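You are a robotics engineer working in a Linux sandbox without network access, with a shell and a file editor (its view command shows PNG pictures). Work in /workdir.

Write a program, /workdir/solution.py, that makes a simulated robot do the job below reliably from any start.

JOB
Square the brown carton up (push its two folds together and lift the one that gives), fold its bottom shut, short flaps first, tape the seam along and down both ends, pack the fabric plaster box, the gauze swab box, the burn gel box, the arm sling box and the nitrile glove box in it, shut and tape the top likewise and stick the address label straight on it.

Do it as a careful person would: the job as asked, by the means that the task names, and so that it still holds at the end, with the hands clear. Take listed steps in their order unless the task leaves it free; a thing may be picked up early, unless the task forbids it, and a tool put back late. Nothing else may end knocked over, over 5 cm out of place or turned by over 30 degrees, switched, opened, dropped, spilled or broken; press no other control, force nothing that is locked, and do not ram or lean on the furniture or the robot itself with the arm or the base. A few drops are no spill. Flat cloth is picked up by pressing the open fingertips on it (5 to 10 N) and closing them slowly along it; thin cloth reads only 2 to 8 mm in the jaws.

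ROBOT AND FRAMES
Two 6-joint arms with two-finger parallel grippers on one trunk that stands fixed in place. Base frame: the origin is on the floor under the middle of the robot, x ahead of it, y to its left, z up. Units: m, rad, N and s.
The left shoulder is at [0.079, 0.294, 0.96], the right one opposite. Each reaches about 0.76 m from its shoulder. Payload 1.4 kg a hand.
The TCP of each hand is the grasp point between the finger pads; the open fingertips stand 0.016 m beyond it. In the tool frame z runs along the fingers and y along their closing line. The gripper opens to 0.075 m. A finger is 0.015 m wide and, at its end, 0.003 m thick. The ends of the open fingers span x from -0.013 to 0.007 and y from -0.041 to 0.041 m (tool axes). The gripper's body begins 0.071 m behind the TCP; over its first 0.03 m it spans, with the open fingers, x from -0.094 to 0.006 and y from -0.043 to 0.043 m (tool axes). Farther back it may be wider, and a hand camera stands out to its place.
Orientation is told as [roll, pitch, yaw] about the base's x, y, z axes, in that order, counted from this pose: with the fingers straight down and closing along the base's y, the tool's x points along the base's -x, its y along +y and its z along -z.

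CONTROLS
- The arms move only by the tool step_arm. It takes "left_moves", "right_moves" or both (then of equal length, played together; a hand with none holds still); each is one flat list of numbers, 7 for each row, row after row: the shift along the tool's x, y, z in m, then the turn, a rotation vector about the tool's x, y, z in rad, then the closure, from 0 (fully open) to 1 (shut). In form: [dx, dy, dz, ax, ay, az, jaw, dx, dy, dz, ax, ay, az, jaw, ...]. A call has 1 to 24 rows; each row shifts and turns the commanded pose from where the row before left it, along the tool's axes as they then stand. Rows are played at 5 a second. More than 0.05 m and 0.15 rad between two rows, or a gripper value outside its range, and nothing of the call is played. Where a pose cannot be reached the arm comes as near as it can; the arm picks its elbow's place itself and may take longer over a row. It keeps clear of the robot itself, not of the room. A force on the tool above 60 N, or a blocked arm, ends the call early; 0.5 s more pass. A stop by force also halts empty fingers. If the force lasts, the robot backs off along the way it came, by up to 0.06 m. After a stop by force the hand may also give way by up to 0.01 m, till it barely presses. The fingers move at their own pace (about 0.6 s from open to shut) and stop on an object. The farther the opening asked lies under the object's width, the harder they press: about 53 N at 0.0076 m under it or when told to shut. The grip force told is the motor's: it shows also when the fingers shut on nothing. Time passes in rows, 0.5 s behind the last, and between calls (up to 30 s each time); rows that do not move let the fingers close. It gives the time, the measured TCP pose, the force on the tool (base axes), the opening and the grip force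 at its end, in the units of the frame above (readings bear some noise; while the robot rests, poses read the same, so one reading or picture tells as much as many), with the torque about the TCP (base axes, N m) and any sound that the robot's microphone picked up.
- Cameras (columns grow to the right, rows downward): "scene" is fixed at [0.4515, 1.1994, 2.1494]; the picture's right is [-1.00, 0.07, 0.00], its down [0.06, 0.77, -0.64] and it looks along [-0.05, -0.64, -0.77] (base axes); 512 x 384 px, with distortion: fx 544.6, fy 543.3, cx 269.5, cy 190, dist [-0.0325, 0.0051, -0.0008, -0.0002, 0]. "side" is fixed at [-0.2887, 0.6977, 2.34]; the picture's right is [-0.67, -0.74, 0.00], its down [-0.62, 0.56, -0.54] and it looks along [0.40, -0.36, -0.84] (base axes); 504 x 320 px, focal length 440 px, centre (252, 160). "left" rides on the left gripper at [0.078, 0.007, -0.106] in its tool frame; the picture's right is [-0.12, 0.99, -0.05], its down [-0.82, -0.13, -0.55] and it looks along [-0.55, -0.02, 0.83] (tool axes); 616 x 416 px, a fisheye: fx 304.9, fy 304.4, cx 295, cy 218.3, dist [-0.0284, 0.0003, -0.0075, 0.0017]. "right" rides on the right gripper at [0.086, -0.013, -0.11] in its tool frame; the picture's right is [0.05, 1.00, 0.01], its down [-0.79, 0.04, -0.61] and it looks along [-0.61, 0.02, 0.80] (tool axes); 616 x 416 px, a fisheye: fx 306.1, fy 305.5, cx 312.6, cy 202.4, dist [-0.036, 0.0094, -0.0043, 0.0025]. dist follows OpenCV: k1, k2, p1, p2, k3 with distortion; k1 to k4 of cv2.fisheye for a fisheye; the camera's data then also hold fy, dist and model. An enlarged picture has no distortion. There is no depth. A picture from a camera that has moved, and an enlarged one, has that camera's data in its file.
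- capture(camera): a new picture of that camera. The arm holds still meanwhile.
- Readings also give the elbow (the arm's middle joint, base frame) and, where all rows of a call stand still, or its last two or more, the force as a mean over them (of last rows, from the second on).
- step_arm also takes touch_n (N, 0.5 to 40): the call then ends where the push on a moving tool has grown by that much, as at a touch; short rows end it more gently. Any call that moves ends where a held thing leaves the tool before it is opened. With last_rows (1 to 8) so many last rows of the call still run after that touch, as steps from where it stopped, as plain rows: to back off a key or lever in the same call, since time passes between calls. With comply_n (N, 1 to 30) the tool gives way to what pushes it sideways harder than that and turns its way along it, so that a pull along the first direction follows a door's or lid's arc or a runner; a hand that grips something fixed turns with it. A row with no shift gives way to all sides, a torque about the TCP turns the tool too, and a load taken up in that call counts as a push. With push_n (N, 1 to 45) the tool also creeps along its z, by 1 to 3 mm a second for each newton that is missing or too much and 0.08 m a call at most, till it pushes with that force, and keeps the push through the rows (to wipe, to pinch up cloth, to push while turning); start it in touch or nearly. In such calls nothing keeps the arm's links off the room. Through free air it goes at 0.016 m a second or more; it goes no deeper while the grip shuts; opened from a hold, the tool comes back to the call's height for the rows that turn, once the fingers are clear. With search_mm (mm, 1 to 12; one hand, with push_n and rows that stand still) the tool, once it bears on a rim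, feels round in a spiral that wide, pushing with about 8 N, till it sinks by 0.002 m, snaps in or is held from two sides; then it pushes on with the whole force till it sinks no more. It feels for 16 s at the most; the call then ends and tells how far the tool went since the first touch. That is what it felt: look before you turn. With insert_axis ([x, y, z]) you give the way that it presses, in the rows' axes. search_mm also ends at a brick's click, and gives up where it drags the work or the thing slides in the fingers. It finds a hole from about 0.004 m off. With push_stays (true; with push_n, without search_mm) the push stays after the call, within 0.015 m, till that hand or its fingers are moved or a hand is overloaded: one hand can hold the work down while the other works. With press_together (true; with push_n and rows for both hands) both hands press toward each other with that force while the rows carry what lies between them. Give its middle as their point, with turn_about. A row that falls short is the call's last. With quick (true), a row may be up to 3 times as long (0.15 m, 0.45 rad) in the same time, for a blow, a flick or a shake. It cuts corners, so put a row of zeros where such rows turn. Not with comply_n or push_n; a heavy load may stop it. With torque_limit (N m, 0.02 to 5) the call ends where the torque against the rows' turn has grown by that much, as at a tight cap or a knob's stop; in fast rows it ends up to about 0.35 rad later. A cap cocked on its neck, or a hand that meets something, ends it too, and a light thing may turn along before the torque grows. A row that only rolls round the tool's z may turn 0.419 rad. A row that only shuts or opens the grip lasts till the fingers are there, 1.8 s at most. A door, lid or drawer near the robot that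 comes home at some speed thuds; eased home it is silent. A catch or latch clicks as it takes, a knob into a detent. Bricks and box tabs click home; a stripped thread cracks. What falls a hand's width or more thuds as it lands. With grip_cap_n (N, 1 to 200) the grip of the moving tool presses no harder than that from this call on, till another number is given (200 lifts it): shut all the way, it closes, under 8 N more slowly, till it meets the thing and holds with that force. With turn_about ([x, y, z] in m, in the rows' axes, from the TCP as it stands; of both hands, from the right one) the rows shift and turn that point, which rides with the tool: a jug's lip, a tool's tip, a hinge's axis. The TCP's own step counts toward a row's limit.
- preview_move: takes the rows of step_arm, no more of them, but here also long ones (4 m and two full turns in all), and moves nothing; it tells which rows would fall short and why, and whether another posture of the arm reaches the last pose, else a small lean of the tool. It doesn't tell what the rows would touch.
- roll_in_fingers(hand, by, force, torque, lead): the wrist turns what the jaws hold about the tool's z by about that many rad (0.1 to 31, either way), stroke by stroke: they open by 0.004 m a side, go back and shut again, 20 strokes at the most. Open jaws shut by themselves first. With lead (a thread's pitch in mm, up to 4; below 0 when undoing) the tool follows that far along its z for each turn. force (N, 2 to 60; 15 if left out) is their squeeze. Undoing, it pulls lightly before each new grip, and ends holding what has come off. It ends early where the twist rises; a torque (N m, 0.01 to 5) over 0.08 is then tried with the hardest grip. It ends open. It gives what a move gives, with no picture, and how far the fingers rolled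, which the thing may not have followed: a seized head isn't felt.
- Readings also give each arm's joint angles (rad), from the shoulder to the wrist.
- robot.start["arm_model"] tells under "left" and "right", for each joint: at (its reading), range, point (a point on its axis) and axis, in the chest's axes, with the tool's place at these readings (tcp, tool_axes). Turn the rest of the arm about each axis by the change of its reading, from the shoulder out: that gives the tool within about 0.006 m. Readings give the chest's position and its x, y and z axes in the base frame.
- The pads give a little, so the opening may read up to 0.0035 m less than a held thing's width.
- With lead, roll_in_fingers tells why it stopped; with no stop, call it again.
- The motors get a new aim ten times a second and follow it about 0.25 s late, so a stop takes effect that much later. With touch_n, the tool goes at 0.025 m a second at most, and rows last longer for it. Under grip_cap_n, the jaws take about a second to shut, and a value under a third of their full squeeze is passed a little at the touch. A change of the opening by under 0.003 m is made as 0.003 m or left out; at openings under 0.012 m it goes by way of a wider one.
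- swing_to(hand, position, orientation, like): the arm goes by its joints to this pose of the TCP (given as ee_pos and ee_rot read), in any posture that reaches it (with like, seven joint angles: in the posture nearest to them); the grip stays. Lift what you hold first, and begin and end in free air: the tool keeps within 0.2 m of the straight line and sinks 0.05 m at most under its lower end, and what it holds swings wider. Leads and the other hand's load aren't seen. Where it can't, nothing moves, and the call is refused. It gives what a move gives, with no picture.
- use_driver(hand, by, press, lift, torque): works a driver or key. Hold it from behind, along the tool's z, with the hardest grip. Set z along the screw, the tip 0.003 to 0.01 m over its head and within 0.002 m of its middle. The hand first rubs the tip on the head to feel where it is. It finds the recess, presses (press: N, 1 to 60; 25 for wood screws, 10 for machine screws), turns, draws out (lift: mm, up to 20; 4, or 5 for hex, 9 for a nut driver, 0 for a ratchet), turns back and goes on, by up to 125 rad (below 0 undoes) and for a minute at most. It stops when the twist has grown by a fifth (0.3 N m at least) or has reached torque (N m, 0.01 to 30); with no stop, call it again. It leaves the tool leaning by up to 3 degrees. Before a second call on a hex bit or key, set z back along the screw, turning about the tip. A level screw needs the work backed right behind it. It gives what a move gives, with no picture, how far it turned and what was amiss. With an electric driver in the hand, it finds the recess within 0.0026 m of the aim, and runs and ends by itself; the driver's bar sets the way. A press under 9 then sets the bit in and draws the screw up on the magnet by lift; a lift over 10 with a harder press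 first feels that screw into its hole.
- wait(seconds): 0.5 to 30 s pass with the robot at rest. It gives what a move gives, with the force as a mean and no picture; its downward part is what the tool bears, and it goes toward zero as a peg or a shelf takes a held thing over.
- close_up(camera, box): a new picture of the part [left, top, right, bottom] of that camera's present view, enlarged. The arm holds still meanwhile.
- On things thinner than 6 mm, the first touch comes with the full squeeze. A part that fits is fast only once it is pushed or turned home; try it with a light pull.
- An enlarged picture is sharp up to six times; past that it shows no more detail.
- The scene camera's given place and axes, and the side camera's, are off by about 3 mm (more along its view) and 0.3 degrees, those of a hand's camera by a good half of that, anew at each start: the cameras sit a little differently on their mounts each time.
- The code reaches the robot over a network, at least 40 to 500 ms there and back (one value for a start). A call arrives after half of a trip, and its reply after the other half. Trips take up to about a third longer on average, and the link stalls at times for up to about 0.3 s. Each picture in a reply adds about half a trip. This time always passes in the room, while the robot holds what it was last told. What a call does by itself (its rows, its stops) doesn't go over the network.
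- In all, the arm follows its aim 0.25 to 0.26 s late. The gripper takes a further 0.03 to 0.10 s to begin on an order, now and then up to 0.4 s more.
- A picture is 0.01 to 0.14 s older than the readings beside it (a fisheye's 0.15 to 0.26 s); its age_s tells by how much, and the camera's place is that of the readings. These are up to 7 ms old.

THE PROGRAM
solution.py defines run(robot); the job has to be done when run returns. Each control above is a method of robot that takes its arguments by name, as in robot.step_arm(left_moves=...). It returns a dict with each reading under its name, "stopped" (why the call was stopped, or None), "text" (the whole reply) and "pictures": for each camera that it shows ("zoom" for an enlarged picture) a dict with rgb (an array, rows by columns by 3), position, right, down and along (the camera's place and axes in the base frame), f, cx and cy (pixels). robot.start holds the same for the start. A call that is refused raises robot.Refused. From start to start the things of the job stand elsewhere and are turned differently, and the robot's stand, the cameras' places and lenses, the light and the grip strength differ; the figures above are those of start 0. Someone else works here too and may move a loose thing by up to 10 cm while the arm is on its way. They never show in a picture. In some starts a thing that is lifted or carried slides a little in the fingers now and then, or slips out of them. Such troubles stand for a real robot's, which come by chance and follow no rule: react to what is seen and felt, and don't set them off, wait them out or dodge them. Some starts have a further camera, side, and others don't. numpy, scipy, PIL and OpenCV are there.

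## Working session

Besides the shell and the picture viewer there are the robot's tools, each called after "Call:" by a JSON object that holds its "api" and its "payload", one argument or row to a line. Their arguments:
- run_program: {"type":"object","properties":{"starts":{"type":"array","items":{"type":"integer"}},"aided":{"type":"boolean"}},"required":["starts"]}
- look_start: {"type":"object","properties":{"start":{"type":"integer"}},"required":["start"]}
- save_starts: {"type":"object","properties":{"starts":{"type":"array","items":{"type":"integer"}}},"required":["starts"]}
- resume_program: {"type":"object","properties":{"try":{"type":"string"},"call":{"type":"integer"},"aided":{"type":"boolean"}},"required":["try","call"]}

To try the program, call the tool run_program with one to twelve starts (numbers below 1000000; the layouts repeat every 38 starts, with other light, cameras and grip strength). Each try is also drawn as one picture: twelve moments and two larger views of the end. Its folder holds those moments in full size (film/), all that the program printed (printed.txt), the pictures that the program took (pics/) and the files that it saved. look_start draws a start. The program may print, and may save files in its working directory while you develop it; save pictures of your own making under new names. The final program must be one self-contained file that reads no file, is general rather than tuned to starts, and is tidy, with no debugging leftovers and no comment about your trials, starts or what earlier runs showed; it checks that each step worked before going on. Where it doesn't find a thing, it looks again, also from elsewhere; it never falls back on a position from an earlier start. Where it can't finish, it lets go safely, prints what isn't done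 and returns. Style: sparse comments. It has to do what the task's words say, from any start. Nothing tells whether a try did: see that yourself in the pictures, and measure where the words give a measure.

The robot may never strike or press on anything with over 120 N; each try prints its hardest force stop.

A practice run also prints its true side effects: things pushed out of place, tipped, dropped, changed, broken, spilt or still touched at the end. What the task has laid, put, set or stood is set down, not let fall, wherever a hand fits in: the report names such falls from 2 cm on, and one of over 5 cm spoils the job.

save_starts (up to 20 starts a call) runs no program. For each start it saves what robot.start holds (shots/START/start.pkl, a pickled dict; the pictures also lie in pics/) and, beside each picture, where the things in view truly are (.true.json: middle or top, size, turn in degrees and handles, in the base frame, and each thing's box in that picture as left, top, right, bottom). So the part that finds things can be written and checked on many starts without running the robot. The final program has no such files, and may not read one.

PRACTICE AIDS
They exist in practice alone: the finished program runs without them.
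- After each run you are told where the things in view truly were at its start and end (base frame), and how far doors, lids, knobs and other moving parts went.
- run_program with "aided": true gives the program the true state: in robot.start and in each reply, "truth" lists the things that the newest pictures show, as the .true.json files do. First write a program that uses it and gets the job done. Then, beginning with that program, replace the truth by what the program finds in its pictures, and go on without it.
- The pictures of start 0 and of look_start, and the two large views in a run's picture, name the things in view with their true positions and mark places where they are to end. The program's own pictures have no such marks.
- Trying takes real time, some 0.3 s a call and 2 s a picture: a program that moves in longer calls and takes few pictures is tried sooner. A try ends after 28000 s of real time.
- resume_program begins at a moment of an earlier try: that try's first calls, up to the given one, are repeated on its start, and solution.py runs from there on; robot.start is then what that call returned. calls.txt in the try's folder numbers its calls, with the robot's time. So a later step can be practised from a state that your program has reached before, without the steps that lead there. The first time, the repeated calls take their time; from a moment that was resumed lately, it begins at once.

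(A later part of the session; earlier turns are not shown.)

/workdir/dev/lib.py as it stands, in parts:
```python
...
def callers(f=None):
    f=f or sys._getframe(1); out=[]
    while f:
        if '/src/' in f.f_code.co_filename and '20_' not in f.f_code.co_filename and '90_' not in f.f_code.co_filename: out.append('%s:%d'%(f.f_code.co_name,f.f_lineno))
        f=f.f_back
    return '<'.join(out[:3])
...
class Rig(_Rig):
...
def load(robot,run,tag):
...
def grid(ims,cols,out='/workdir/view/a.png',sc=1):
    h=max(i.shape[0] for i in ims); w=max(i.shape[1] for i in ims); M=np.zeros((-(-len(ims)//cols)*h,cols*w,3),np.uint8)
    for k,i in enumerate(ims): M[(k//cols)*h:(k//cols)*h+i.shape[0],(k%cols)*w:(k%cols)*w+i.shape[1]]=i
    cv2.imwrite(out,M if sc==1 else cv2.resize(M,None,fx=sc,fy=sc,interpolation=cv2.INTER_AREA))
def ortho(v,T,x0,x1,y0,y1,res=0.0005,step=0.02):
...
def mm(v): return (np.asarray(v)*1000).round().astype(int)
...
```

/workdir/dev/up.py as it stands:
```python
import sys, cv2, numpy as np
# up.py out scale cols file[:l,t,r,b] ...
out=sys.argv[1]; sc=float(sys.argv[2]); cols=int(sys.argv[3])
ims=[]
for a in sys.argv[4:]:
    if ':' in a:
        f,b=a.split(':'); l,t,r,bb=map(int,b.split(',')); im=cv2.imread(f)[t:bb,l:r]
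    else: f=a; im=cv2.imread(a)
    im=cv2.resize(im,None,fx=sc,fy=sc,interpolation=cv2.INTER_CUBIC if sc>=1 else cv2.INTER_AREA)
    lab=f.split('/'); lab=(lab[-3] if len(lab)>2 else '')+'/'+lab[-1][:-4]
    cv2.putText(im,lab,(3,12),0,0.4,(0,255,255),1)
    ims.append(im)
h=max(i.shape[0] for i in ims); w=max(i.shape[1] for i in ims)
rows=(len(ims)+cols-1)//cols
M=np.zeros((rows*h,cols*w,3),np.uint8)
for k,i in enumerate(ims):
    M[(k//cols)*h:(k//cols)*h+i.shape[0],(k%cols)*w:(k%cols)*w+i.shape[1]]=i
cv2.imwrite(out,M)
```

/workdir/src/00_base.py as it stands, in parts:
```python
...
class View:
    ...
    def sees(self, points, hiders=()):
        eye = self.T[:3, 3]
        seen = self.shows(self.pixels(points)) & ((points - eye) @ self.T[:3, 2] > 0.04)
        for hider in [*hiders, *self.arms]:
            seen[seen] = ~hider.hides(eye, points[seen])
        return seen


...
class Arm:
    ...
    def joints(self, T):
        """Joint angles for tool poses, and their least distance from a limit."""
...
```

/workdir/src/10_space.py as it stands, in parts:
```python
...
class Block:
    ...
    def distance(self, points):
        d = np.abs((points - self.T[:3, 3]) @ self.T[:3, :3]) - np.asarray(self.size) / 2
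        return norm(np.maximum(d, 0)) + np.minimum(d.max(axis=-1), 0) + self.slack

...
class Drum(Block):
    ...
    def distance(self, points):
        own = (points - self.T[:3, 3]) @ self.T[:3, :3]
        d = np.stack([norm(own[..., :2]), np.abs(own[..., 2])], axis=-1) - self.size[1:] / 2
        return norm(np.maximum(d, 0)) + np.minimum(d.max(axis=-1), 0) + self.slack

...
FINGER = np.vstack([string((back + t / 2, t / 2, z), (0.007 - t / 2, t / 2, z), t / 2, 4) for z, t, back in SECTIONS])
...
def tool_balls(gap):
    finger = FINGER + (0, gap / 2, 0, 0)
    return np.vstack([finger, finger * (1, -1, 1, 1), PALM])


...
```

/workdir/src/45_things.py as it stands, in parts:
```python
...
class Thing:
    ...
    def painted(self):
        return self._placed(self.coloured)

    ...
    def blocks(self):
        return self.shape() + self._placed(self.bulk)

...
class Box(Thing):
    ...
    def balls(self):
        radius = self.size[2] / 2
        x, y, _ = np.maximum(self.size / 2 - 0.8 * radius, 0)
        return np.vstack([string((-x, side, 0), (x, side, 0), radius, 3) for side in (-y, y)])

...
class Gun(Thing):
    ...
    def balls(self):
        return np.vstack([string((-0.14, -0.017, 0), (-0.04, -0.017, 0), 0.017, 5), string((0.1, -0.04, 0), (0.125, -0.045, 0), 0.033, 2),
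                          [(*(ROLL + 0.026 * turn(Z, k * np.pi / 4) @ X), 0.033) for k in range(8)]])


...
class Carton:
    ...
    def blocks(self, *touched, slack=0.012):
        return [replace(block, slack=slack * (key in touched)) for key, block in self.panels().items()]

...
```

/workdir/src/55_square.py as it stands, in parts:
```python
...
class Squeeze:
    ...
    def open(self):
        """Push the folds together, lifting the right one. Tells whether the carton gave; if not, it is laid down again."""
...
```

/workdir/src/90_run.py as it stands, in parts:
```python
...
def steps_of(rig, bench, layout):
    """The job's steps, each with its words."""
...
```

```bash
cd /workdir; grep -v " SQ " runs/136_start168/log.txt | cut -c1-210 | sed -n '/== 5/,$p' | head -36; dev/who 136_start168 425 458 200 | cut -c1-170
```

```text
== 5 fold the bottom's short flaps call 242 t=373 real 570 cpu 79
251 SEE carton confirm:179<fold_short_flaps:46 scsi 48/86 d 0,0,0/0 sh=88  ERR -4,-1,0/0 sh88 
280 SEE carton fold_short_flaps:57 scsi 49/65 d 2,3,0/0 sh=88 fb=-2 lb=45 rb=48
282 GAUGE fold_short_flaps:58 lb=45(44?) rb=48(47?)
282 TROUBLE a short flap does not stay folded fold_short_flaps:59<persist:29
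290 SEE carton review:202 scsi 50/67 d 0,0,0/0 sh=88 fb=-2 lb=45 rb=48
292 GAUGE review:204 fb=-2(-1?) rb=48(47?) bb=0(-1?) lb=45(44?)
301 SEE carton confirm:179<fold_short_flaps:46 scsi 51/62 d 0,1,0/0 sh=88 fb=-2 lb=45 rb=48 ERR -3,-1,0/0 sh87 
327 SEE carton fold_short_flaps:57 scsi 49/85 d 1,1,0/0 sh=87 fb=-2 lb=93 rb=71
329 GAUGE fold_short_flaps:58 lb=93(92?) rb=93(94?)
== 6 fold the bottom's long flaps call 329 t=516 real 686 cpu 89
333 SEE carton confirm:179<fold_long_flaps:139 sisc 50/65 d 0,0,0/0 sh=87 fb=-2 lb=93 rb=92 ERR -4,-2,0/0 sh87 
350 SEE carton fold_long_flaps:148 scsile 43/90 d 0,2,0/0 sh=88 fb=43 lb=91 rb=90 ft=3 ERR -3,-1,-1/-1 sh87 rb=83
374 SEE carton fold_near_flap:129 scsi 58/85 d -5,-5,0/0 sh=87 bb=47 fb=44 lb=88 rb=87 ERR -3,-1,-1/0 sh87 
376 GAUGE fold_near_flap:130 bb=47(47)
385 SEE carton draw_along:168<fold_long_flaps:154 scsi 59/64 d 0,2,-1/0 sh=87 bb=47 fb=39 lb=86 rb=84
387 GAUGE draw_along:169 bb=47(47?) fb=39(39?)
== 7 tape the bottom call 387 t=618 real 812 cpu 94
392 SEE tape gu confirm:179<take:48 scri 60/95 d -1,-2,1/1 ERR [-2 -1  1]/0 tilt0
406 MISS tape gu see_held:194<lay_strip:182 sc 16/54 d -1,-1,1/-1 ERR [-16 -34  -5]/-14 tilt115
413 SEE carton confirm:179<hold_long_flaps:154 scsi 58/70 d 0,0,0/0 sh=87 bb=47 fb=39 lb=86 rb=84 ERR -3,-2,-1/0 sh87 
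424 SEE carton hold_long_flaps:158<lay_strip:183 scsi 52/96 d -2,-3,0/0 sh=87 bb=90 fb=89 lb=89 rb=89 ERR -3,-1,-1/0 sh87 
426 GAUGE hold_long_flaps:159 bb=75(90) fb=89(90)
457 roll 0 False 28 calls off [-2  1  0]
457 TROUBLE the tape does not take lay_strip:187<tape_seam:210<persist:29
465 MISS tape gu see_held:194<lay:77  0/0 d 0,0,0/0 
474 MISS carton review:202 scsi 13/0 d -5,17,0/4 sh=97 bb=90 fb=89 lb=89 rb=90 ft=2 ERR -66,-206,47/-6(86,-27) sh89 bb=52 fb=51
489 SEE carton seek:169<find:175 scsi 54/89 d -1,0,-1/0 sh=89 bb=87 fb=89 lb=90 rb=84 ERR -4,-1,-1/0 sh89 bb=52 fb=51
491 GAUGE review:204 fb=63(51) rb=84(87) bb=51(52) lb=90(88?)
495 TROUBLE there is no room to reach the carton shove:93<swivel:131<slide:206<tape_seam:208<persist:29
504 SEE carton review:202 scsi 61/89 d 0,0,-1/0 sh=89 bb=52 fb=63 lb=90 rb=84 ERR -4,-1,-2/0 sh89 fb=51
508 TROUBLE there is no room to reach the carton shove:93<swivel:131<slide:206<tape_seam:208<persist:29
516 SEE carton review:202 scsi 61/89 d 0,0,0/0 sh=89 bb=52 fb=63 lb=90 rb=85 ERR -4,-1,-2/0 sh89 fb=51
520 TROUBLE there is no room to reach the carton shove:93<swivel:131<slide:206<tape_seam:208<persist:29
528 SEE carton review:202 scsi 61/89 d 0,0,0/0 sh=89 bb=51 fb=64 lb=90 rb=85 ERR -4,-1,-2/0 sh89 fb=51
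532 TROUBLE there is no room to reach the carton shove:93<swivel:131<slide:206<tape_seam:208<persist:29
427 go:89 r[592 -41 1053] g22.0 F[0.3 0.3 -0.2] e[3 1 10] l[388 54 946] g48.6 F[1.6 1.6 15.7] e[-1 0 -3]
428 hover:94 r[591 -40 1059] g22.0 F[0.2 0.4 0.1] e[4 -1 4]
429 hover:94 r[592 -40 1064] g22.0 F[0.2 0.5 0. ] e[1 -2 -1]
430 go:89 r[589 -35 1072] g22.0 F[2.5 0.1 -0.5] e[-2 -5 -8] l[388 53 946] g48.6 F[-0.2 2.4 15.5] e[-1 1 -3]
431 go:89 r[590 -36 1072] g22.0 F[5.6 0.2 -0.4] e[-5 -5 -8] l[388 54 945] g48.6 F[-2.2 2.9 15.4] e[-1 0 -2]
432 go:89 r[591 -37 1075] g22.0 F[5.7 0.6 -0.4] e[-3 -4 -3] l[388 54 945] g48.6 F[-2.4 2.4 15.3] e[-1 1 -2]
433 go:89 r[592 -37 1080] g22.0 F[5.9 1.2 -1.3] e[-2 -4 -1] l[388 54 945] g49.0 F[-2.6 2. 15.3] e[0 1 -2]
434 go:89 r[593 -37 1082] g22.0 F[6.2 1.7 -1.1] e[-2 -4 2] l[388 54 945] g49.0 F[-2.6 1.5 15.2] e[0 1 -2]
435 go:89 r[593 -37 1089] g22.0 F[6.3 2. -1.5] e[-2 -4 2] l[388 54 945] g49.0 F[-2.8 1.2 15.2] e[-1 1 -2]
436 go:89 r[591 -39 1072] g22.0 F[6.7 1.2 -0.6] e[-2 -4 -12] l[388 54 945] g49.0 F[-3.3 1.4 15.2] e[0 1 -2]
437 go:89 r[592 -42 1073] g22.0 F[0.2 -0.2 0.6] e[-2 0 -9] l[388 53 946] g49.0 F[1.7 1.4 15.4] e[0 2 -3]
438 hover:94 r[593 -41 1066] g22.0 F[0.1 -0.2 0.6] e[-1 0 -2]
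439 hover:94 r[593 -41 1066] g22.0 F[0.1 -0.2 0.5] e[-1 0 -2]
440 hover:94 r[593 -41 1066] g22.0 F[0.1 -0.3 0.6] e[-1 0 -2]
441 go:89 r[592 -38 1068] g22.0 F[5.6 -1.6 0.5] e[-1 -3 2] l[387 52 945] g49.0 F[-2.5 3.1 15.1] e[1 3 -2]
442 go:89 r[593 -38 1070] g22.0 F[5.9 -1. -0.1] e[-2 -2 5] l[387 53 945] g49.0 F[-2.7 2.8 15.2] e[1 2 -2]
443 go:89 r[593 -39 1079] g22.0 F[6. -0.5 -0.8] e[-1 -2 2] l[388 53 945] g49.0 F[-2.9 2.3 15.1] e[0 2 -2]
444 go:89 r[593 -38 1086] g22.0 F[6.3 0.2 -1.6] e[-1 -2 1] l[388 53 945] g49.0 F[-3.1 1.9 15.1] e[0 2 -2]
445 go:89 r[592 -38 1071] g22.0 F[6.8 0.5 -0.2] e[-1 -7 -13] l[387 52 945] g49.0 F[-3.8 1.8 15.1] e[1 2 -2]
446 go:89 r[592 -40 1061] g22.0 F[0.3 0.3 0.3] e[0 -1 1] l[388 53 946] g49.0 F[1.6 1.3 15.3] e[0 2 -3]
447 go:89 r[593 -36 1064] g22.0 F[6.6 -0.6 -0.7] e[-2 -5 3] l[387 52 945] g49.0 F[-3.1 3.4 15.1] e[1 3 -2]
448 go:89 r[593 -35 1068] g22.0 F[7.1 0.5 -1.3] e[-2 -6 5] l[387 52 945] g49.0 F[-3.4 2.7 15.2] e[1 3 -2]
449 go:89 r[593 -36 1077] g22.0 F[7.3 1.1 -1.9] e[-2 -5 2] l[387 52 945] g49.0 F[-3.7 1.9 15.1] e[1 2 -2]
450 go:89 r[593 -35 1083] g22.0 F[7.6 1.6 -2. ] e[-3 -5 2] l[387 52 945] g49.0 F[-3.8 1.7 15.1] e[1 3 -2]
451 go:89 r[593 -36 1088] g22.0 F[7.6 1.8 -1.9] e[-2 -6 3] l[387 52 945] g49.0 F[-3.8 1.7 15.1] e[1 3 -2]
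452 go:89 r[592 -37 1068] g22.0 F[7.9 0.9 -1.7] e[-2 -5 -10] l[387 52 945] g49.0 F[-4.3 1.9 15. ] e[1 3 -2]
453 go:89 r[593 -37 1071] g22.0 F[8.1 1.2 -1.2] e[-1 -5 -4] l[387 52 945] g49.0 F[-4.3 1.7 15. ] e[1 3 -2]
454 go:89 r[593 -38 1072] g22.0 F[8.2 1.4 -1.4] e[-1 -4 0] l[387 52 945] g49.0 F[-4.4 1.7 15. ] e[1 3 -2]
455 go:89 r[594 -37 1074] g22.0 F[8.3 1.5 -1.8] e[-1 -4 4] l[387 52 945] g49.0 F[-4.4 1.7 15. ] e[1 3 -2]
456 go:89 r[594 -38 1080] g22.0 F[8.1 1.1 -1.8] e[-2 -4 4] l[387 52 945] g49.0 F[-4.3 1.8 15. ] e[1 3 -2]
457 go:89 r[594 -37 1084] g22.0 F[8.2 1.3 -2.1] e[-1 -4 6] l[387 52 945] g49.0 F[-4.3 1.8 15. ] e[1 3 -2]
```

```bash
cd /workdir && cat src/80_label.py; grep -v " SQ " runs/136_start216/log.txt | cut -c1-210 | sed -n '/== 18/,$p' | head -16
```

```text
# ---------------------------------------------------------------- the label

LABEL_PITCH = 0.35


def label_over(place, hold, up, back=0.0):
    """The tool's pose that holds the label over its place, far end down."""
    return shifted(turned(place @ hold, at(place, hold[:3, 3]), place[:3, 1], LABEL_PITCH), up * Z - back * place[:3, 0])


def pressing_pose(hand, bench, spots, obstacles=()):
    """One pose for shut fingertips that suits all the spots on the carton's top."""
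    mouth, axes = Mouth(bench.carton), facing(-Z, 0.9)
    around = [*bench.room(Carton), *TRUNK, *mouth.carton.blocks(*mouth.flaps()), *obstacles]
    cost = sum(unease(hand, touching(spot, axes), around, 0) for spot in spots) + 3 * axes[:, 2, 2]
    return feasible(axes[cost.argmin()], cost.min(), "press the label on")


def plan_label(rig, bench, mouth):
    """The hand, its hold, how far it bends the label's free end up, and the label's place: lengthwise in the middle of a long flap."""
    feeder, room = bench.things[FEEDER.name], bench.room(Carton, FEEDER) + mouth.carton.blocks()
    places = [pose(mouth.place(0, out), aim(Z, way * mouth.along)) for out, way in product((-0.039, 0.039), (-1, 1))]
    over = np.array([label_over(place, pose(-0.045 * X), 0.012) @ pose(0.045 * X) for place in places])
    pitches = vec(0.1, 0.25, 0.4, 0.55)
    bends = turned(pose(), -0.016 * X, Y, pitches)
    taking = sum(grasp_costs(rig, LABEL, feeder.T @ pose(off) @ bends, room + eased(feeder.blocks()[1:], 0.008))
                 for off in (0 * X, -0.035 * X, vec(-0.05, 0, 0.04))) / 3
    taking = np.where(taking > 33, 1e4, taking + 6 * pitches[:, None, None] ** 2)
    costs = grasp_costs(rig, LABEL, over, room + feeder.blocks(), 0.008) + taking.min(axis=0)
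    k, hand, hold = feasible(least(costs), costs.min(), "take the label")
    return rig.hands[hand], LABEL.holds()[0][hold], bends[taking[:, hand, hold].argmin()], places[k]


def take_label(rig, bench):
    feeder, plan = bench.things[FEEDER.name], partial(plan_label, rig, bench)
    if not passes(plan, Mouth(bench.find(bench.carton))):
        start = swivel(rig, bench).ground()
        slide(rig, bench, lambda grounds: 25 * effort(grounds, start), (), plan)
    hand, hold, bend, place = plan(Mouth(bench.carton))
    bench.label = inv(bench.carton.T) @ place
    make_way(rig, rig.other(hand), bench.room())
    travel(rig, hand, feeder.T @ pose((-0.035, 0, 0.06)) @ bend @ hold, bench.room(), LABEL.opening)
    T = bench.confirm(feeder).T
    rig.go(hand, T @ pose(-0.035 * X) @ bend @ hold, T @ bend @ hold, speed=0.05)
    rig.settle(hand, 0.001)
    rig.grip(hand, 0)
    hand.carry(replace(LABEL, T=T), inv(T @ bend) @ hand.T)
    rig.go(hand, *T @ pose([(-0.015, 0, 0.012), (-0.05, 0, 0.04), (-0.055, 0, 0.08)]) @ bend @ hold, speed=0.025)
    if bench.glance(feeder, wariness=0.9):
        hand.carry()
        raise Failed("the label did not come off the feeder")


def pin_label(rig, bench, hand, spot):
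    T = touching(spot, pressing_pose(hand, bench, [spot], [rig.other(hand).obstacle()]))
    reach(rig, hand, shifted(T, 0.015 * Z), bench.room(), 0, way=Z)
    rig.go(hand, Aim(T, 0, -6 * Z), speed=0.03, rest=2)


def stick_label(rig, bench):
    """Lay the label on, far end first. The other hand pins it there while the fingers come off its glue."""
    hand, other = sorted(rig.hands, key=lambda hand: hand.thing is None)
    if not hand.thing:
        return
    travel(rig, hand, label_over(bench.carton.T @ bench.label, hand.hold, 0.08, -0.017), bench.room())
    place, hold = bench.find(bench.carton).T @ bench.label, hand.hold
    rig.go(hand, label_over(place, hold, 0.06, -0.017), speed=0.04)
    rig.settle(hand)
    rig.go(hand, *[label_over(place, hold, *step) for step in ((0.05, -0.017), (0.03, -0.006), (0.012, -0.001))], speed=0.02)
    hand.carry()
    passes(pin_label, rig, bench, other, at(place, 0.02 * X), but=Failed)
    rig.grip(hand, 0.008)
    rig.go(hand, label_over(place, hold, 0.012, 0.015), label_over(place, hold, 0.015, 0.04), speed=0.02)
    withdraw(rig, hand, bench.room(), way=Z - place[:3, 0])
    rig.go(other, other.goal.T, shifted(other.goal.T, 0.015 * Z), speed=0.04)
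    withdraw(rig, other, bench.room() + [hand.obstacle()], way=Z + place[:3, 0])


def press_label(rig, bench):
    """Dab the label down all over; wiping would drag the carton along."""
    place = bench.carton.T @ bench.label
    spots = at(place, [(x, y, 0) for x, y in ((0, 0), (-0.032, 0), (-0.036, 0.02), (-0.036, -0.02), (0.036, -0.02), (0.036, 0.02))])
    hand = min(rig.hands, key=lambda hand: norm(hand.base - place[:3, 3]))
    stand_clear(rig, bench)
    poses = touching(spots, pressing_pose(hand, bench, spots[2:]))
    reach(rig, hand, shifted(poses[0], 0.015 * Z), bench.room(), 0, way=Z)
    for T in poses:
        rig.go(hand, shifted(T, 0.012 * Z), T, *[Aim(T, 0, -9 * Z)] * 3, T, shifted(T, 0.012 * Z), speed=0.04)
    withdraw(rig, hand, bench.room(), way=Z)
    stand_clear(rig, bench)
    place = bench.find(bench.carton).T @ bench.label
    label = bench.glance(replace(LABEL, T=shifted(place, 0.0015 * Z)))
    if not label or apart(label.T, place)[1] > rad(6):
        raise Failed("the label is not seen to lie straight on the carton")
== 18 stick the label on call 1188 t=1919 real 2289 cpu 259
1190 SEE carton take_label:38 scsi 50/62 d 0,0,0/0 sh=89 bb=90 fb=90 lb=90 rb=90 bt=90 ft=90 lt=90 rt=90 ERR -2,2,-2/0 sh89 
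1196 SEE label f confirm:179<take_label:45 scsi 39/79 d 0,1,0/0 ERR [-10 -30  -1]/-44 tilt0
1201 MISS label f take_label:51 scsi 40/72 d 0,1,0/1 ERR [ -9 -31  -1]/-44 tilt0
== 19 stick the label on call 1201 t=1947 real 2313 cpu 264
1204 SEE carton stick_label:68 scle 49/69 d 0,0,0/0 sh=89 bb=90 fb=90 lb=90 rb=90 bt=90 ft=90 lt=90 rt=90 ERR -2,2,-3/0 sh89 
== 20 stick the label on call 1223 t=1983 real 2346 cpu 265
1242 SEE carton press_label:93 sc 53/64 d 1,1,0/0 sh=89 bb=90 fb=90 lb=90 rb=90 bt=90 ft=90 lt=90 rt=90
1243 MISS address press_label:94 sc 26/0 d 4,8,0/0 ERR [ -29 -493   28]/7 tilt0
1243 TROUBLE the label is not seen to lie straight on the carton press_label:96<persist:29
1250 SEE carton review:202 sc 51/62 d 0,0,0/0 sh=89 bb=90 fb=90 lb=90 rb=90 bt=90 ft=90 lt=90 rt=90
1270 SEE carton press_label:93 sc 53/64 d 0,0,0/0 sh=89 bb=90 fb=90 lb=90 rb=90 bt=90 ft=90 lt=90 rt=90
1271 MISS address press_label:94 sc 26/0 d 4,7,0/0 ERR [ -29 -492   29]/7 tilt0
1271 TROUBLE the label is not seen to lie straight on the carton press_label:96<persist:29
1277 SEE carton review:202 sc 53/64 d 0,0,0/0 sh=89 bb=90 fb=90 lb=90 rb=90 bt=90 ft=90 lt=90 rt=90
1297 SEE carton press_label:93 scsi 51/62 d 0,0,0/0 sh=89 bb=90 fb=90 lb=90 rb=90 bt=90 ft=90 lt=90 rt=90
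```

```bash
cd /workdir && sed -n 1,79p src/45_things.py | sed -n 28,79p; sed -n 113,150p src/45_things.py; python3 dev/up.py view/a.png 1 1 runs/136_start216/fit/1196.jpg:0,0,720,300 runs/136_start168/fit/406.jpg:0,0,720,330; grep -n "label\|feeder" runs/136_start216/log.txt | head -3 | cut -c1-150; grep "==" runs/136_start216/log.txt | cut -c1-70 | tr '\n' ';'
```

```text
def lowest(thing):
    return min(block.corners[:, 2].min() for block in thing.blocks())


def resting(thing, T, height):
    thing = replace(thing, T=T)
    return replace(thing, T=shifted(T, (height - lowest(thing)) * Z))


@dataclass
class Thing:
    """A rigid thing: the parts that have its colour, its other parts with clear edges, and the rest of its bulk."""
    name: str
    colour: Colour
    coloured: list
    plain: list = ()
    bulk: list = ()
    T: np.ndarray = field(default_factory=pose)
    mass: float = 0.0
    spread, enough, needed, ample, wariness = vec(0.006, 0.006, 0.0007, 0.08), 0.27, 0.27, 0.54, 0.0

    def _placed(self, parts):
        return [replace(part, T=self.T @ part.T) for part in parts]

    def painted(self):
        return self._placed(self.coloured)

    def shape(self):
        return self._placed([*self.coloured, *self.plain])

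    def blocks(self):
        return self.shape() + self._placed(self.bulk)

    def varied(self, x):
        return replace(self, T=nudged(self.T, x))

    def postures(self):
        """How else it may lie after a mishap."""
        return []

    @property
    def size(self):
        return self.coloured[0].size

    @property
    def top(self):
        """The middle of the upper face of its biggest part."""
        part = max(self.shape(), key=lambda part: part.size.prod())
        return vec(*part.T[:2, 3], part.corners[:, 2].max())



    def balls(self):
        return np.vstack([string((-0.14, -0.017, 0), (-0.04, -0.017, 0), 0.017, 5), string((0.1, -0.04, 0), (0.125, -0.045, 0), 0.033, 2),
                          [(*(ROLL + 0.026 * turn(Z, k * np.pi / 4) @ X), 0.033) for k in range(8)]])


class Label(Thing):
    """x runs from the free end to the end that rests on the feeder."""
    opening, least_gap, half_turn = 0.04, -np.inf, np.pi / 2

    def holds(self):
        bearing, flip = np.array(list(product(np.arange(-0.9, 0.91, 0.15), (1, -1)))).T
        return pose((-0.045, 0, 0), [aim(turn(Z, b) @ X, f * turn(Z, b) @ Y) for b, f in zip(bearing, flip)]), 3 * bearing ** 2

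    def balls(self):
        return np.vstack([string((-0.02, y, 0), (0.04, y, -0.025), 0.01, 3) for y in (-0.024, 0.024)])


@dataclass
class Carton:
    """x runs from the left wall to the right one, y to the front wall, z to the top; shear is 90 degrees when square."""
    T: np.ndarray
    shear: float = np.pi / 2
    folds: dict = field(default_factory=dict)
    colour: Colour = BROWN
    taped: frozenset = frozenset()
    name, half_turn, enough, needed, ample, wariness = "carton", np.pi / 2, 0.33, 0.33, 0.39, 0.15

    @property
    def play(self):
        """How far it may shear by itself: a tube with no flap folded creeps."""
        return 0.07 if self.shear > 0.5 and max(self.folds.values(), default=0) < 0.9 else 0.02

    @property
    def spread(self):
        return doubt(0.006, self.play)

    def wall(self, name):
149:== 18 stick the label on call 1188 t=1919 real 2289 cpu 259
150:1190 SEE carton take_label:38 scsi 50/62 d 0,0,0/0 sh=89 bb=90 fb=90 lb=90 rb=90 bt=90 ft=90 lt=90 rt=90 ERR -2,2,-2/0 sh89 
151:1196 SEE label f confirm:179<take_label:45 scsi 39/79 d 0,1,0/0 ERR [-10 -30  -1]/-44 tilt0
== 0 make room call 94 t=117 real 332 cpu 63;== 1 lay the tape gun ready call 187 t=264 real 470 cpu 77;== 2 square the carton call 211 t=294 real 500 cpu 78;== 3 make room call 257 t=372 real 573 cpu 82;== 4 stand the carton up call 257 t=372 real 573 cpu 82;== 5 fold the bottom's short flaps call 281 t=425 real 625 cpu 92;== 6 fold the bottom's long flaps call 320 t=494 real 678 cpu 96;== 7 tape the bottom call 374 t=586 real 792 cpu 101;== 8 make room call 521 t=790 real 1045 cpu 114;== 9 turn the carton over call 521 t=790 real 1045 cpu 114;== 10 pack the boxes call 586 t=935 real 1182 cpu 146;== 11 pack the boxes call 619 t=991 real 1231 cpu 153;== 12 pack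 the boxes call 690 t=1099 real 1334 cpu 163;== 13 pack the boxes call 810 t=1324 real 1582 cpu 205;== 14 pack the boxes call 871 t=1418 real 1669 cpu 214;== 15 fold the top's short flaps call 934 t=1537 real 1786 cpu 239;== 16 fold the top's long flaps call 973 t=1603 real 1843 cpu 243;== 17 tape the top call 1030 t=1697 real 1970 cpu 248;== 18 stick the label on call 1188 t=1919 real 2289 cpu 259;== 19 stick the label on call 1201 t=1947 real 2313 cpu 264;== 20 stick the label on call 1223 t=1983 real 2346 cpu 265;
```

View /workdir/view/a.png

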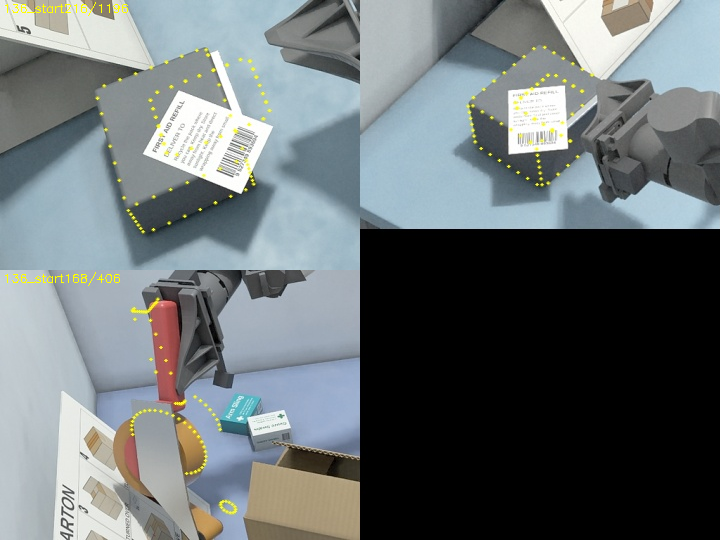

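```bash
cd /workdir && sed -n '/^FEEDER\|^LABEL\|^GUN\|^LEAFLET\|^ROLL/,+3p' src/45_things.py | cut -c1-200; sed -n '/^BOXES/,$p' src/45_things.py | head -9; ls runs/136_start216/film | tr '\n' ' '; dev/who 136_start168 392 406 150
```

```text
ROLL, ROLLER, ROLLER_RADIUS = vec(0.0355, 0.01, 0), vec(0.1415, -0.049, 0), 0.012
FOR_TAPING = [0, 4]
TAPING_GRASPS = np.full((2, 14), 25.0)
TAPING_GRASPS[1, FOR_TAPING] = 1, 0
GUN = Gun("tape gun", RED, [Block(pose((-0.0875, -0.017, 0.001)), vec(0.127, 0.021, 0.029)), Drum(pose(ROLL + 0.006 * Z), vec(0.072, 0.072, 0.036))],
          [Drum(pose(ROLL), vec(0.107, 0.107, 0.048)), Drum(pose(ROLLER - 0.002 * Z), vec(0.023, 0.023, 0.052))],
          [Block(pose((0.11, -0.039, -0.002)), vec(0.08, 0.044, 0.054))], mass=0.48)
LABEL = Label("address label", WHITE, [Block(pose(), vec(0.096, 0.064, 0))])
FEEDER = Label("label feeder", WHITE, LABEL.coloured, [Block(pose((0.039, 0, -0.038)), vec(0.106, 0.118, 0.073))])
LEAFLET = Thing("leaflet", WHITE, [Block(pose(axes=turn(Y, 0.532)) @ pose((0, 0, 0.1505)), vec(0.002, 0.42, 0.301))], (),
                [Block(pose((0.105, 0, 0.01)), vec(0.18, 0.4, 0.02))])
TABLE = Thing("table", WHITE, [Block(pose(), vec(0.541, 1.096, 0))])
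BOXES = [Box(name, colour, [Block(pose(), vec(*size))]) for name, colour, size in (
    ("nitrile glove box", Colour((0.13, 0.3), (0.3, 0.72), 0.08), (0.077, 0.046, 0.031)),
    ("arm sling box", Colour((-0.45, 0.01), (-1.1, 0.02), 0.1), (0.077, 0.05, 0.029)),
    ("burn gel box", RED, (0.091, 0.033, 0.029)),
    ("fabric plaster box", Colour((0.3, -0.37), (0.66, -0.85), 0.09), (0.082, 0.048, 0.025)),
    ("gauze swab box", WHITE, (0.067, 0.052, 0.036)))]

ROLL, ROLLER, ROLLER_RADIUS = vec(0.0355, 0.01, 0), vec(0.1415, -0.049, 0), 0.012
FOR_TAPING = [0, 4]
00_0s.png 01_41s.png 02_140s.png 03_223s.png 04_355s.png 05_564s.png 06_916s.png 07_1137s.png 08_1409s.png 09_1738s.png 10_2052s.png 11_2260s.png 393 travel:149 r[341 -257 834] g60.5 F[0.3 -0.5 -1.2] e[-2 1 1]
394 reach:181 r[336 -260 774] g60.5 F[-0.1 0.1 1.4] e[3 1 1]
395 reach:182 r[338 -261 773] g60.5 F[0.1 -0.2 -0.1] e[2 2 2]
396 reach:182 r[341 -260 774] g60.5 F[0.1 -0.5 -1.6] e[-1 1 1]
397 take:50 r[341 -260 775] g22.0 F[0.1 -0.4 -1.1] e[-1 1 0]
398 take:55 r[340 -259 791] g22.0 F[-0.3 -0.2 -0.8] e[0 1 -1]
399 withdraw:187 r[338 -260 815] g22.0 F[0. -0.5 -2.6] e[1 1 -1]
400 take:58 r[339 -260 829] g22.0 F[0.1 -0.7 -3.2] e[0 1 0]
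402 travel:149 r[624 -53 1072] g22.0 F[-0.3 -0.4 -0.3] e[2 1 -8]
403 lay_strip:181 r[628 -53 1068] g22.0 F[0.2 -0.2 0.2] e[-2 1 -5]
404 lay_strip:181 r[628 -53 1066] g22.0 F[0. -0.4 0.6] e[-2 1 -2]
405 lay_strip:181 r[628 -54 1066] g22.0 F[-0.1 -0.5 0.7] e[-2 2 -2]
```

```bash
cd /workdir && dev/who 136_start168 458 472 170; grep -h "tape gu see_held.*lay_strip" runs/12[4-9]*/log.txt runs/13*/log.txt | awk '{print $2,$6,$7,$9}' | sort | awk '{printf "%s %s %s %s; ",$1,$2,$3,$4}' | cut -c1-2600; echo; cat > dev/t1.py <<'E'
from lib import *
run='136_start216'
b,w,lay=load(None,run,'2'); f=w.things['label feeder']; ims=[]
for p in sorted(glob.glob(f'/workdir/runs/{run}/fit/*.pkl'),key=lambda f:int(f.split('/')[-1][:-4])):
    n=int(p.split('/')[-1][:-4])
    for v in pickle.load(open(p,'rb'))[0]:
        if v.sees(f.painted()[0].corners).all():
            im=ortho(v,f.T,-.08,.1,-.09,.09,0.002,0); cv2.putText(im,str(n),(2,12),0,.45,(0,255,255),1); ims.append(im); break
grid(ims,14)
E
dev/py t1.py
```

```text
459 passes:89 l[387 54 955] g50.0 F[-0.8 0.8 1.9] e[0 -2 -10] r[593 -31 1087] g22.0 F[1.1 2.1 -0.2] e[2 -7 -3]
460 loosen:212 l[389 52 959] g74.9 F[-0.9 0.8 3.1] e[-2 0 -15]
461 loosen:212 l[389 52 959] g74.9 F[-0.9 0.8 3.1] e[-2 0 -15]
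462 withdraw:187 l[382 57 981] g74.9 F[-0. 0. -0.2] e[1 -1 1]
463 withdraw:187 r[620 -56 1142] g22.0 F[0.5 0.2 1.2] e[1 0 -11]
464 travel:149 l[176 499 1022] g74.9 F[-0.2 -0.2 1.1] e[2 -1 -2]
465 travel:149 r[369 -276 835] g22.0 F[1.2 -1.1 16.5] e[-32 20 -25]
466 travel:149 r[362 -277 836] g22.0 F[0.7 -1.1 15.9] e[-24 20 -21]
467 reach:181 r[359 -278 802] g22.0 F[-0.3 -0.6 17.8] e[-21 22 -23]
468 set_down:71 r[363 -294 810] g22.0 F[-0.2 -1.3 7.3] e[-3 14 -7]
469 lay:83 r[361 -285 806] g51.8 F[-0.4 -0.2 3.6] e[-1 4 -4]
470 lay:83 r[361 -285 806] g51.8 F[-0.4 -0.2 3.6] e[-1 4 -4]
471 withdraw:187 r[350 -269 853] g51.8 F[0.1 -0.9 0.3] e[-1 5 -3]
472 travel:149 r[145 -435 1023] g51.8 F[-1. 1.1 2.6] e[1 0 -3]
MISS 0/0 d ; MISS 0/0 d ; MISS 0/0 d ; MISS 0/0 d ; MISS 0/0 d ; MISS sc 16/54 -1,-1,1/-1; SEE sc 28/89 -1,-1,1/0; SEE sc 42/95 -2,-2,2/0; SEE sc 43/46 -1,0,-1/0; SEE sc 43/81 -4,-3,1/1; SEE sc 44/82 0,-1,0/0; SEE sc 45/81 -1,0,0/0(1,-2); SEE sc 45/89 1,-2,1/0; SEE sc 47/45 3,2,0/0; SEE sc 47/75 0,-1,1/0; SEE sc 47/76 -2,-1,2/1; SEE sc 47/89 4,2,-1/1(3,-2); SEE sc 47/94 -1,-1,2/0; SEE sc 48/4 1,-1,2/0; SEE sc 50/94 -1,-1,1/0; SEE sc 51/82 0,-1,2/0; SEE sc 54/86 1,1,0/-1; SEE sc 58/68 4,3,-5/-1; SEE sc 66/9 -1,-1,0/0; SEE scsi 45/62 -2,1,2/0(-2,0); SEE scsi 47/88 1,0,0/0; SEE scsi 47/89 -1,1,0/0; SEE scsi 48/90 -2,-3,1/0; SEE scsi 48/91 0,-1,1/-1; SEE scsi 49/90 1,-2,2/-1; SEE scsi 49/91 -1,-1,1/0(0,-2); SEE scsi 50/86 -2,-1,2/0; SEE scsi 51/87 0,-1,4/0; SEE scsi 51/91 -1,-1,0/0; SEE scsi 51/91 0,2,-3/0; SEE scsi 53/90 -1,-1,0/0; SEE scsi 53/92 1,0,2/0; SEE scsi 55/81 -3,-2,-1/0; SEE scsi 55/84 1,-2,4/0; SEE si 45/94 -2,-1,2/0; SEE si 47/78 -1,-2,2/0; SEE si 47/93 1,0,1/0(2,-1); SEE si 48/71 -2,-1,1/-1; SEE si 50/79 -1,-3,3/-1(1,-2); SEE si 51/75 -1,0,0/0; SEE si 52/91 2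,0,1/0; SEE si 70/96 1,1,1/0; SEE sisc 45/90 0,-1,4/0; SEE sisc 45/93 -1,2,3/-1; SEE sisc 46/85 -5,-1,-3/0(2,-2); SEE sisc 46/85 0,2,5/-1; SEE sisc 46/92 1,2,3/-1; SEE sisc 47/89 1,2,2/-1; SEE sisc 48/78 1,4,3/-1; SEE sisc 49/82 6,1,3/0; SEE sisc 49/95 -3,1,5/-1; SEE sisc 50/51 0,1,2/0; SEE sisc 50/59 -3,-3,2/0; SEE sisc 50/94 3,1,2/-1; SEE sisc 51/68 -1,-1,1/0; SEE sisc 54/90 3,0,1/0; SEE sisc 55/99 -3,-3,2/1; 
```

View /workdir/view/a.png

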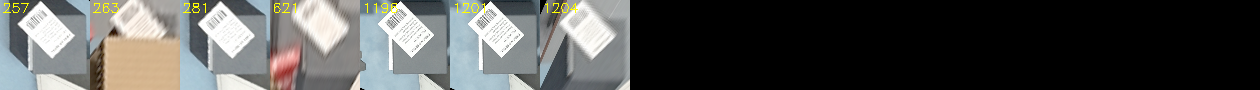

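```bash
cd /workdir && sed -n 230p runs/136_start216/calls.txt | cut -c1-200; cat > dev/t1.py <<'E'
from lib import *
run='136_start216'
_play=Rig.play; M={}
def play(s,steps,o):
    for st in steps:
        for h,(order,goal) in st.items():
            B=h.balls(h.joints(goal.T)[0],goal.gap); d=F.distance(B[:,:3])-B[:,3]; k=callers()
            M[k]=min(M.get(k,(9,)),(d.min(),d.argmin(),tuple(mm(at(inv(F.T),B[d.argmin(),:3])))))
    return _play(s,steps,o)
Rig.play=play
for k in (0,1,2):
    b,w,lay=load(None,run,str(k)); w.__class__=IdealBench; F=w.things['label feeder'].blocks()[0]; M.clear()
    steps_of(b,w,lay)[k][1]()
    print(k,[(c,int(v[0]*1000),int(v[1]),[int(x) for x in v[2]]) for c,v in M.items() if v[0]<0.02])
print(len(tool_balls(0)),len(FINGER),tool_balls(0)[-30:])
E
W=900 dev/py t1.py | head -5; python3 dev/up.py view/a.png 1 3 runs/136_start216/film/0[234]*; sed -n 76,96p src/10_space.py
```

```text
230 318.2 s step_arm
0 [('reach:181<take:49<relay:140', 19, 68, [-78, -19, 13])]
1 []
2 [('move:64<plant:70<push_folds:132', 9, 32, [-53, -41, 20]), ('move:64<plant:74<push_folds:132', 3, 32, [-53, -41, 12]), ('meet:84<push_folds:133<square:161', 3, 32, [-53, -41, 12]), ('move:64<open:97<push_folds:134', -8, 82, [-43, -38, 2]), ('withdraw:187<overbend:124<push_folds:135', -7, 82, [-39, 34, -7])]
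99 36 [[-0.059 -0.013 -0.06   0.013]
 [-0.032 -0.013 -0.06   0.013]
# z, thickness and the x of the back edge
SECTIONS = ((0.0145, 0.003, -0.008), (0.009, 0.004, -0.014), (0.003, 0.005, -0.019), (-0.004, 0.007, -0.025),
            (-0.012, 0.011, -0.032), (-0.022, 0.015, -0.039), (-0.033, 0.019, -0.05), (-0.046, 0.023, -0.072),
            (-0.06, 0.026, -0.098))
FINGER = np.vstack([string((back + t / 2, t / 2, z), (0.007 - t / 2, t / 2, z), t / 2, 4) for z, t, back in SECTIONS])
PALM = np.vstack([string((-0.088, y, -0.083), (-0.005, y, -0.083), 0.015, 5) for y in (-0.033, 0, 0.033)]
                 + [string((-0.044, 0, -0.11), (-0.044, 0, -0.18), 0.036, 3),
                    string((0.005, 0, -0.128), (0.065, 0, -0.122), 0.011, 8), [(0.087, 0, -0.118, 0.026)]])
LIMBS = (string((0, 0, 0.09), (0, 0, UPPER), 0.05, 4),
         np.vstack([string((-0.057, -0.028, 0.018), (-0.057, 0.028, 0.018), 0.058, 2),
                    np.linspace((-0.06, 0, 0.09, 0.041), (-0.06, 0, 0.246, 0.051), 5)]),
         np.vstack([string((-0.04, 0, WRIST), (-0.075, 0, WRIST), 0.036, 2), [(-0.055, 0, 0.03, 0.036)]]))
OWN_ARM = Cluster(string((0, 0, 0), (0, 0, UPPER), 0.05, 7))


def tool_balls(gap):
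    finger = FINGER + (0, gap / 2, 0, 0)
    return np.vstack([finger, finger * (1, -1, 1, 1), PALM])


def clearance(balls, obstacles, enough=0.05):
```

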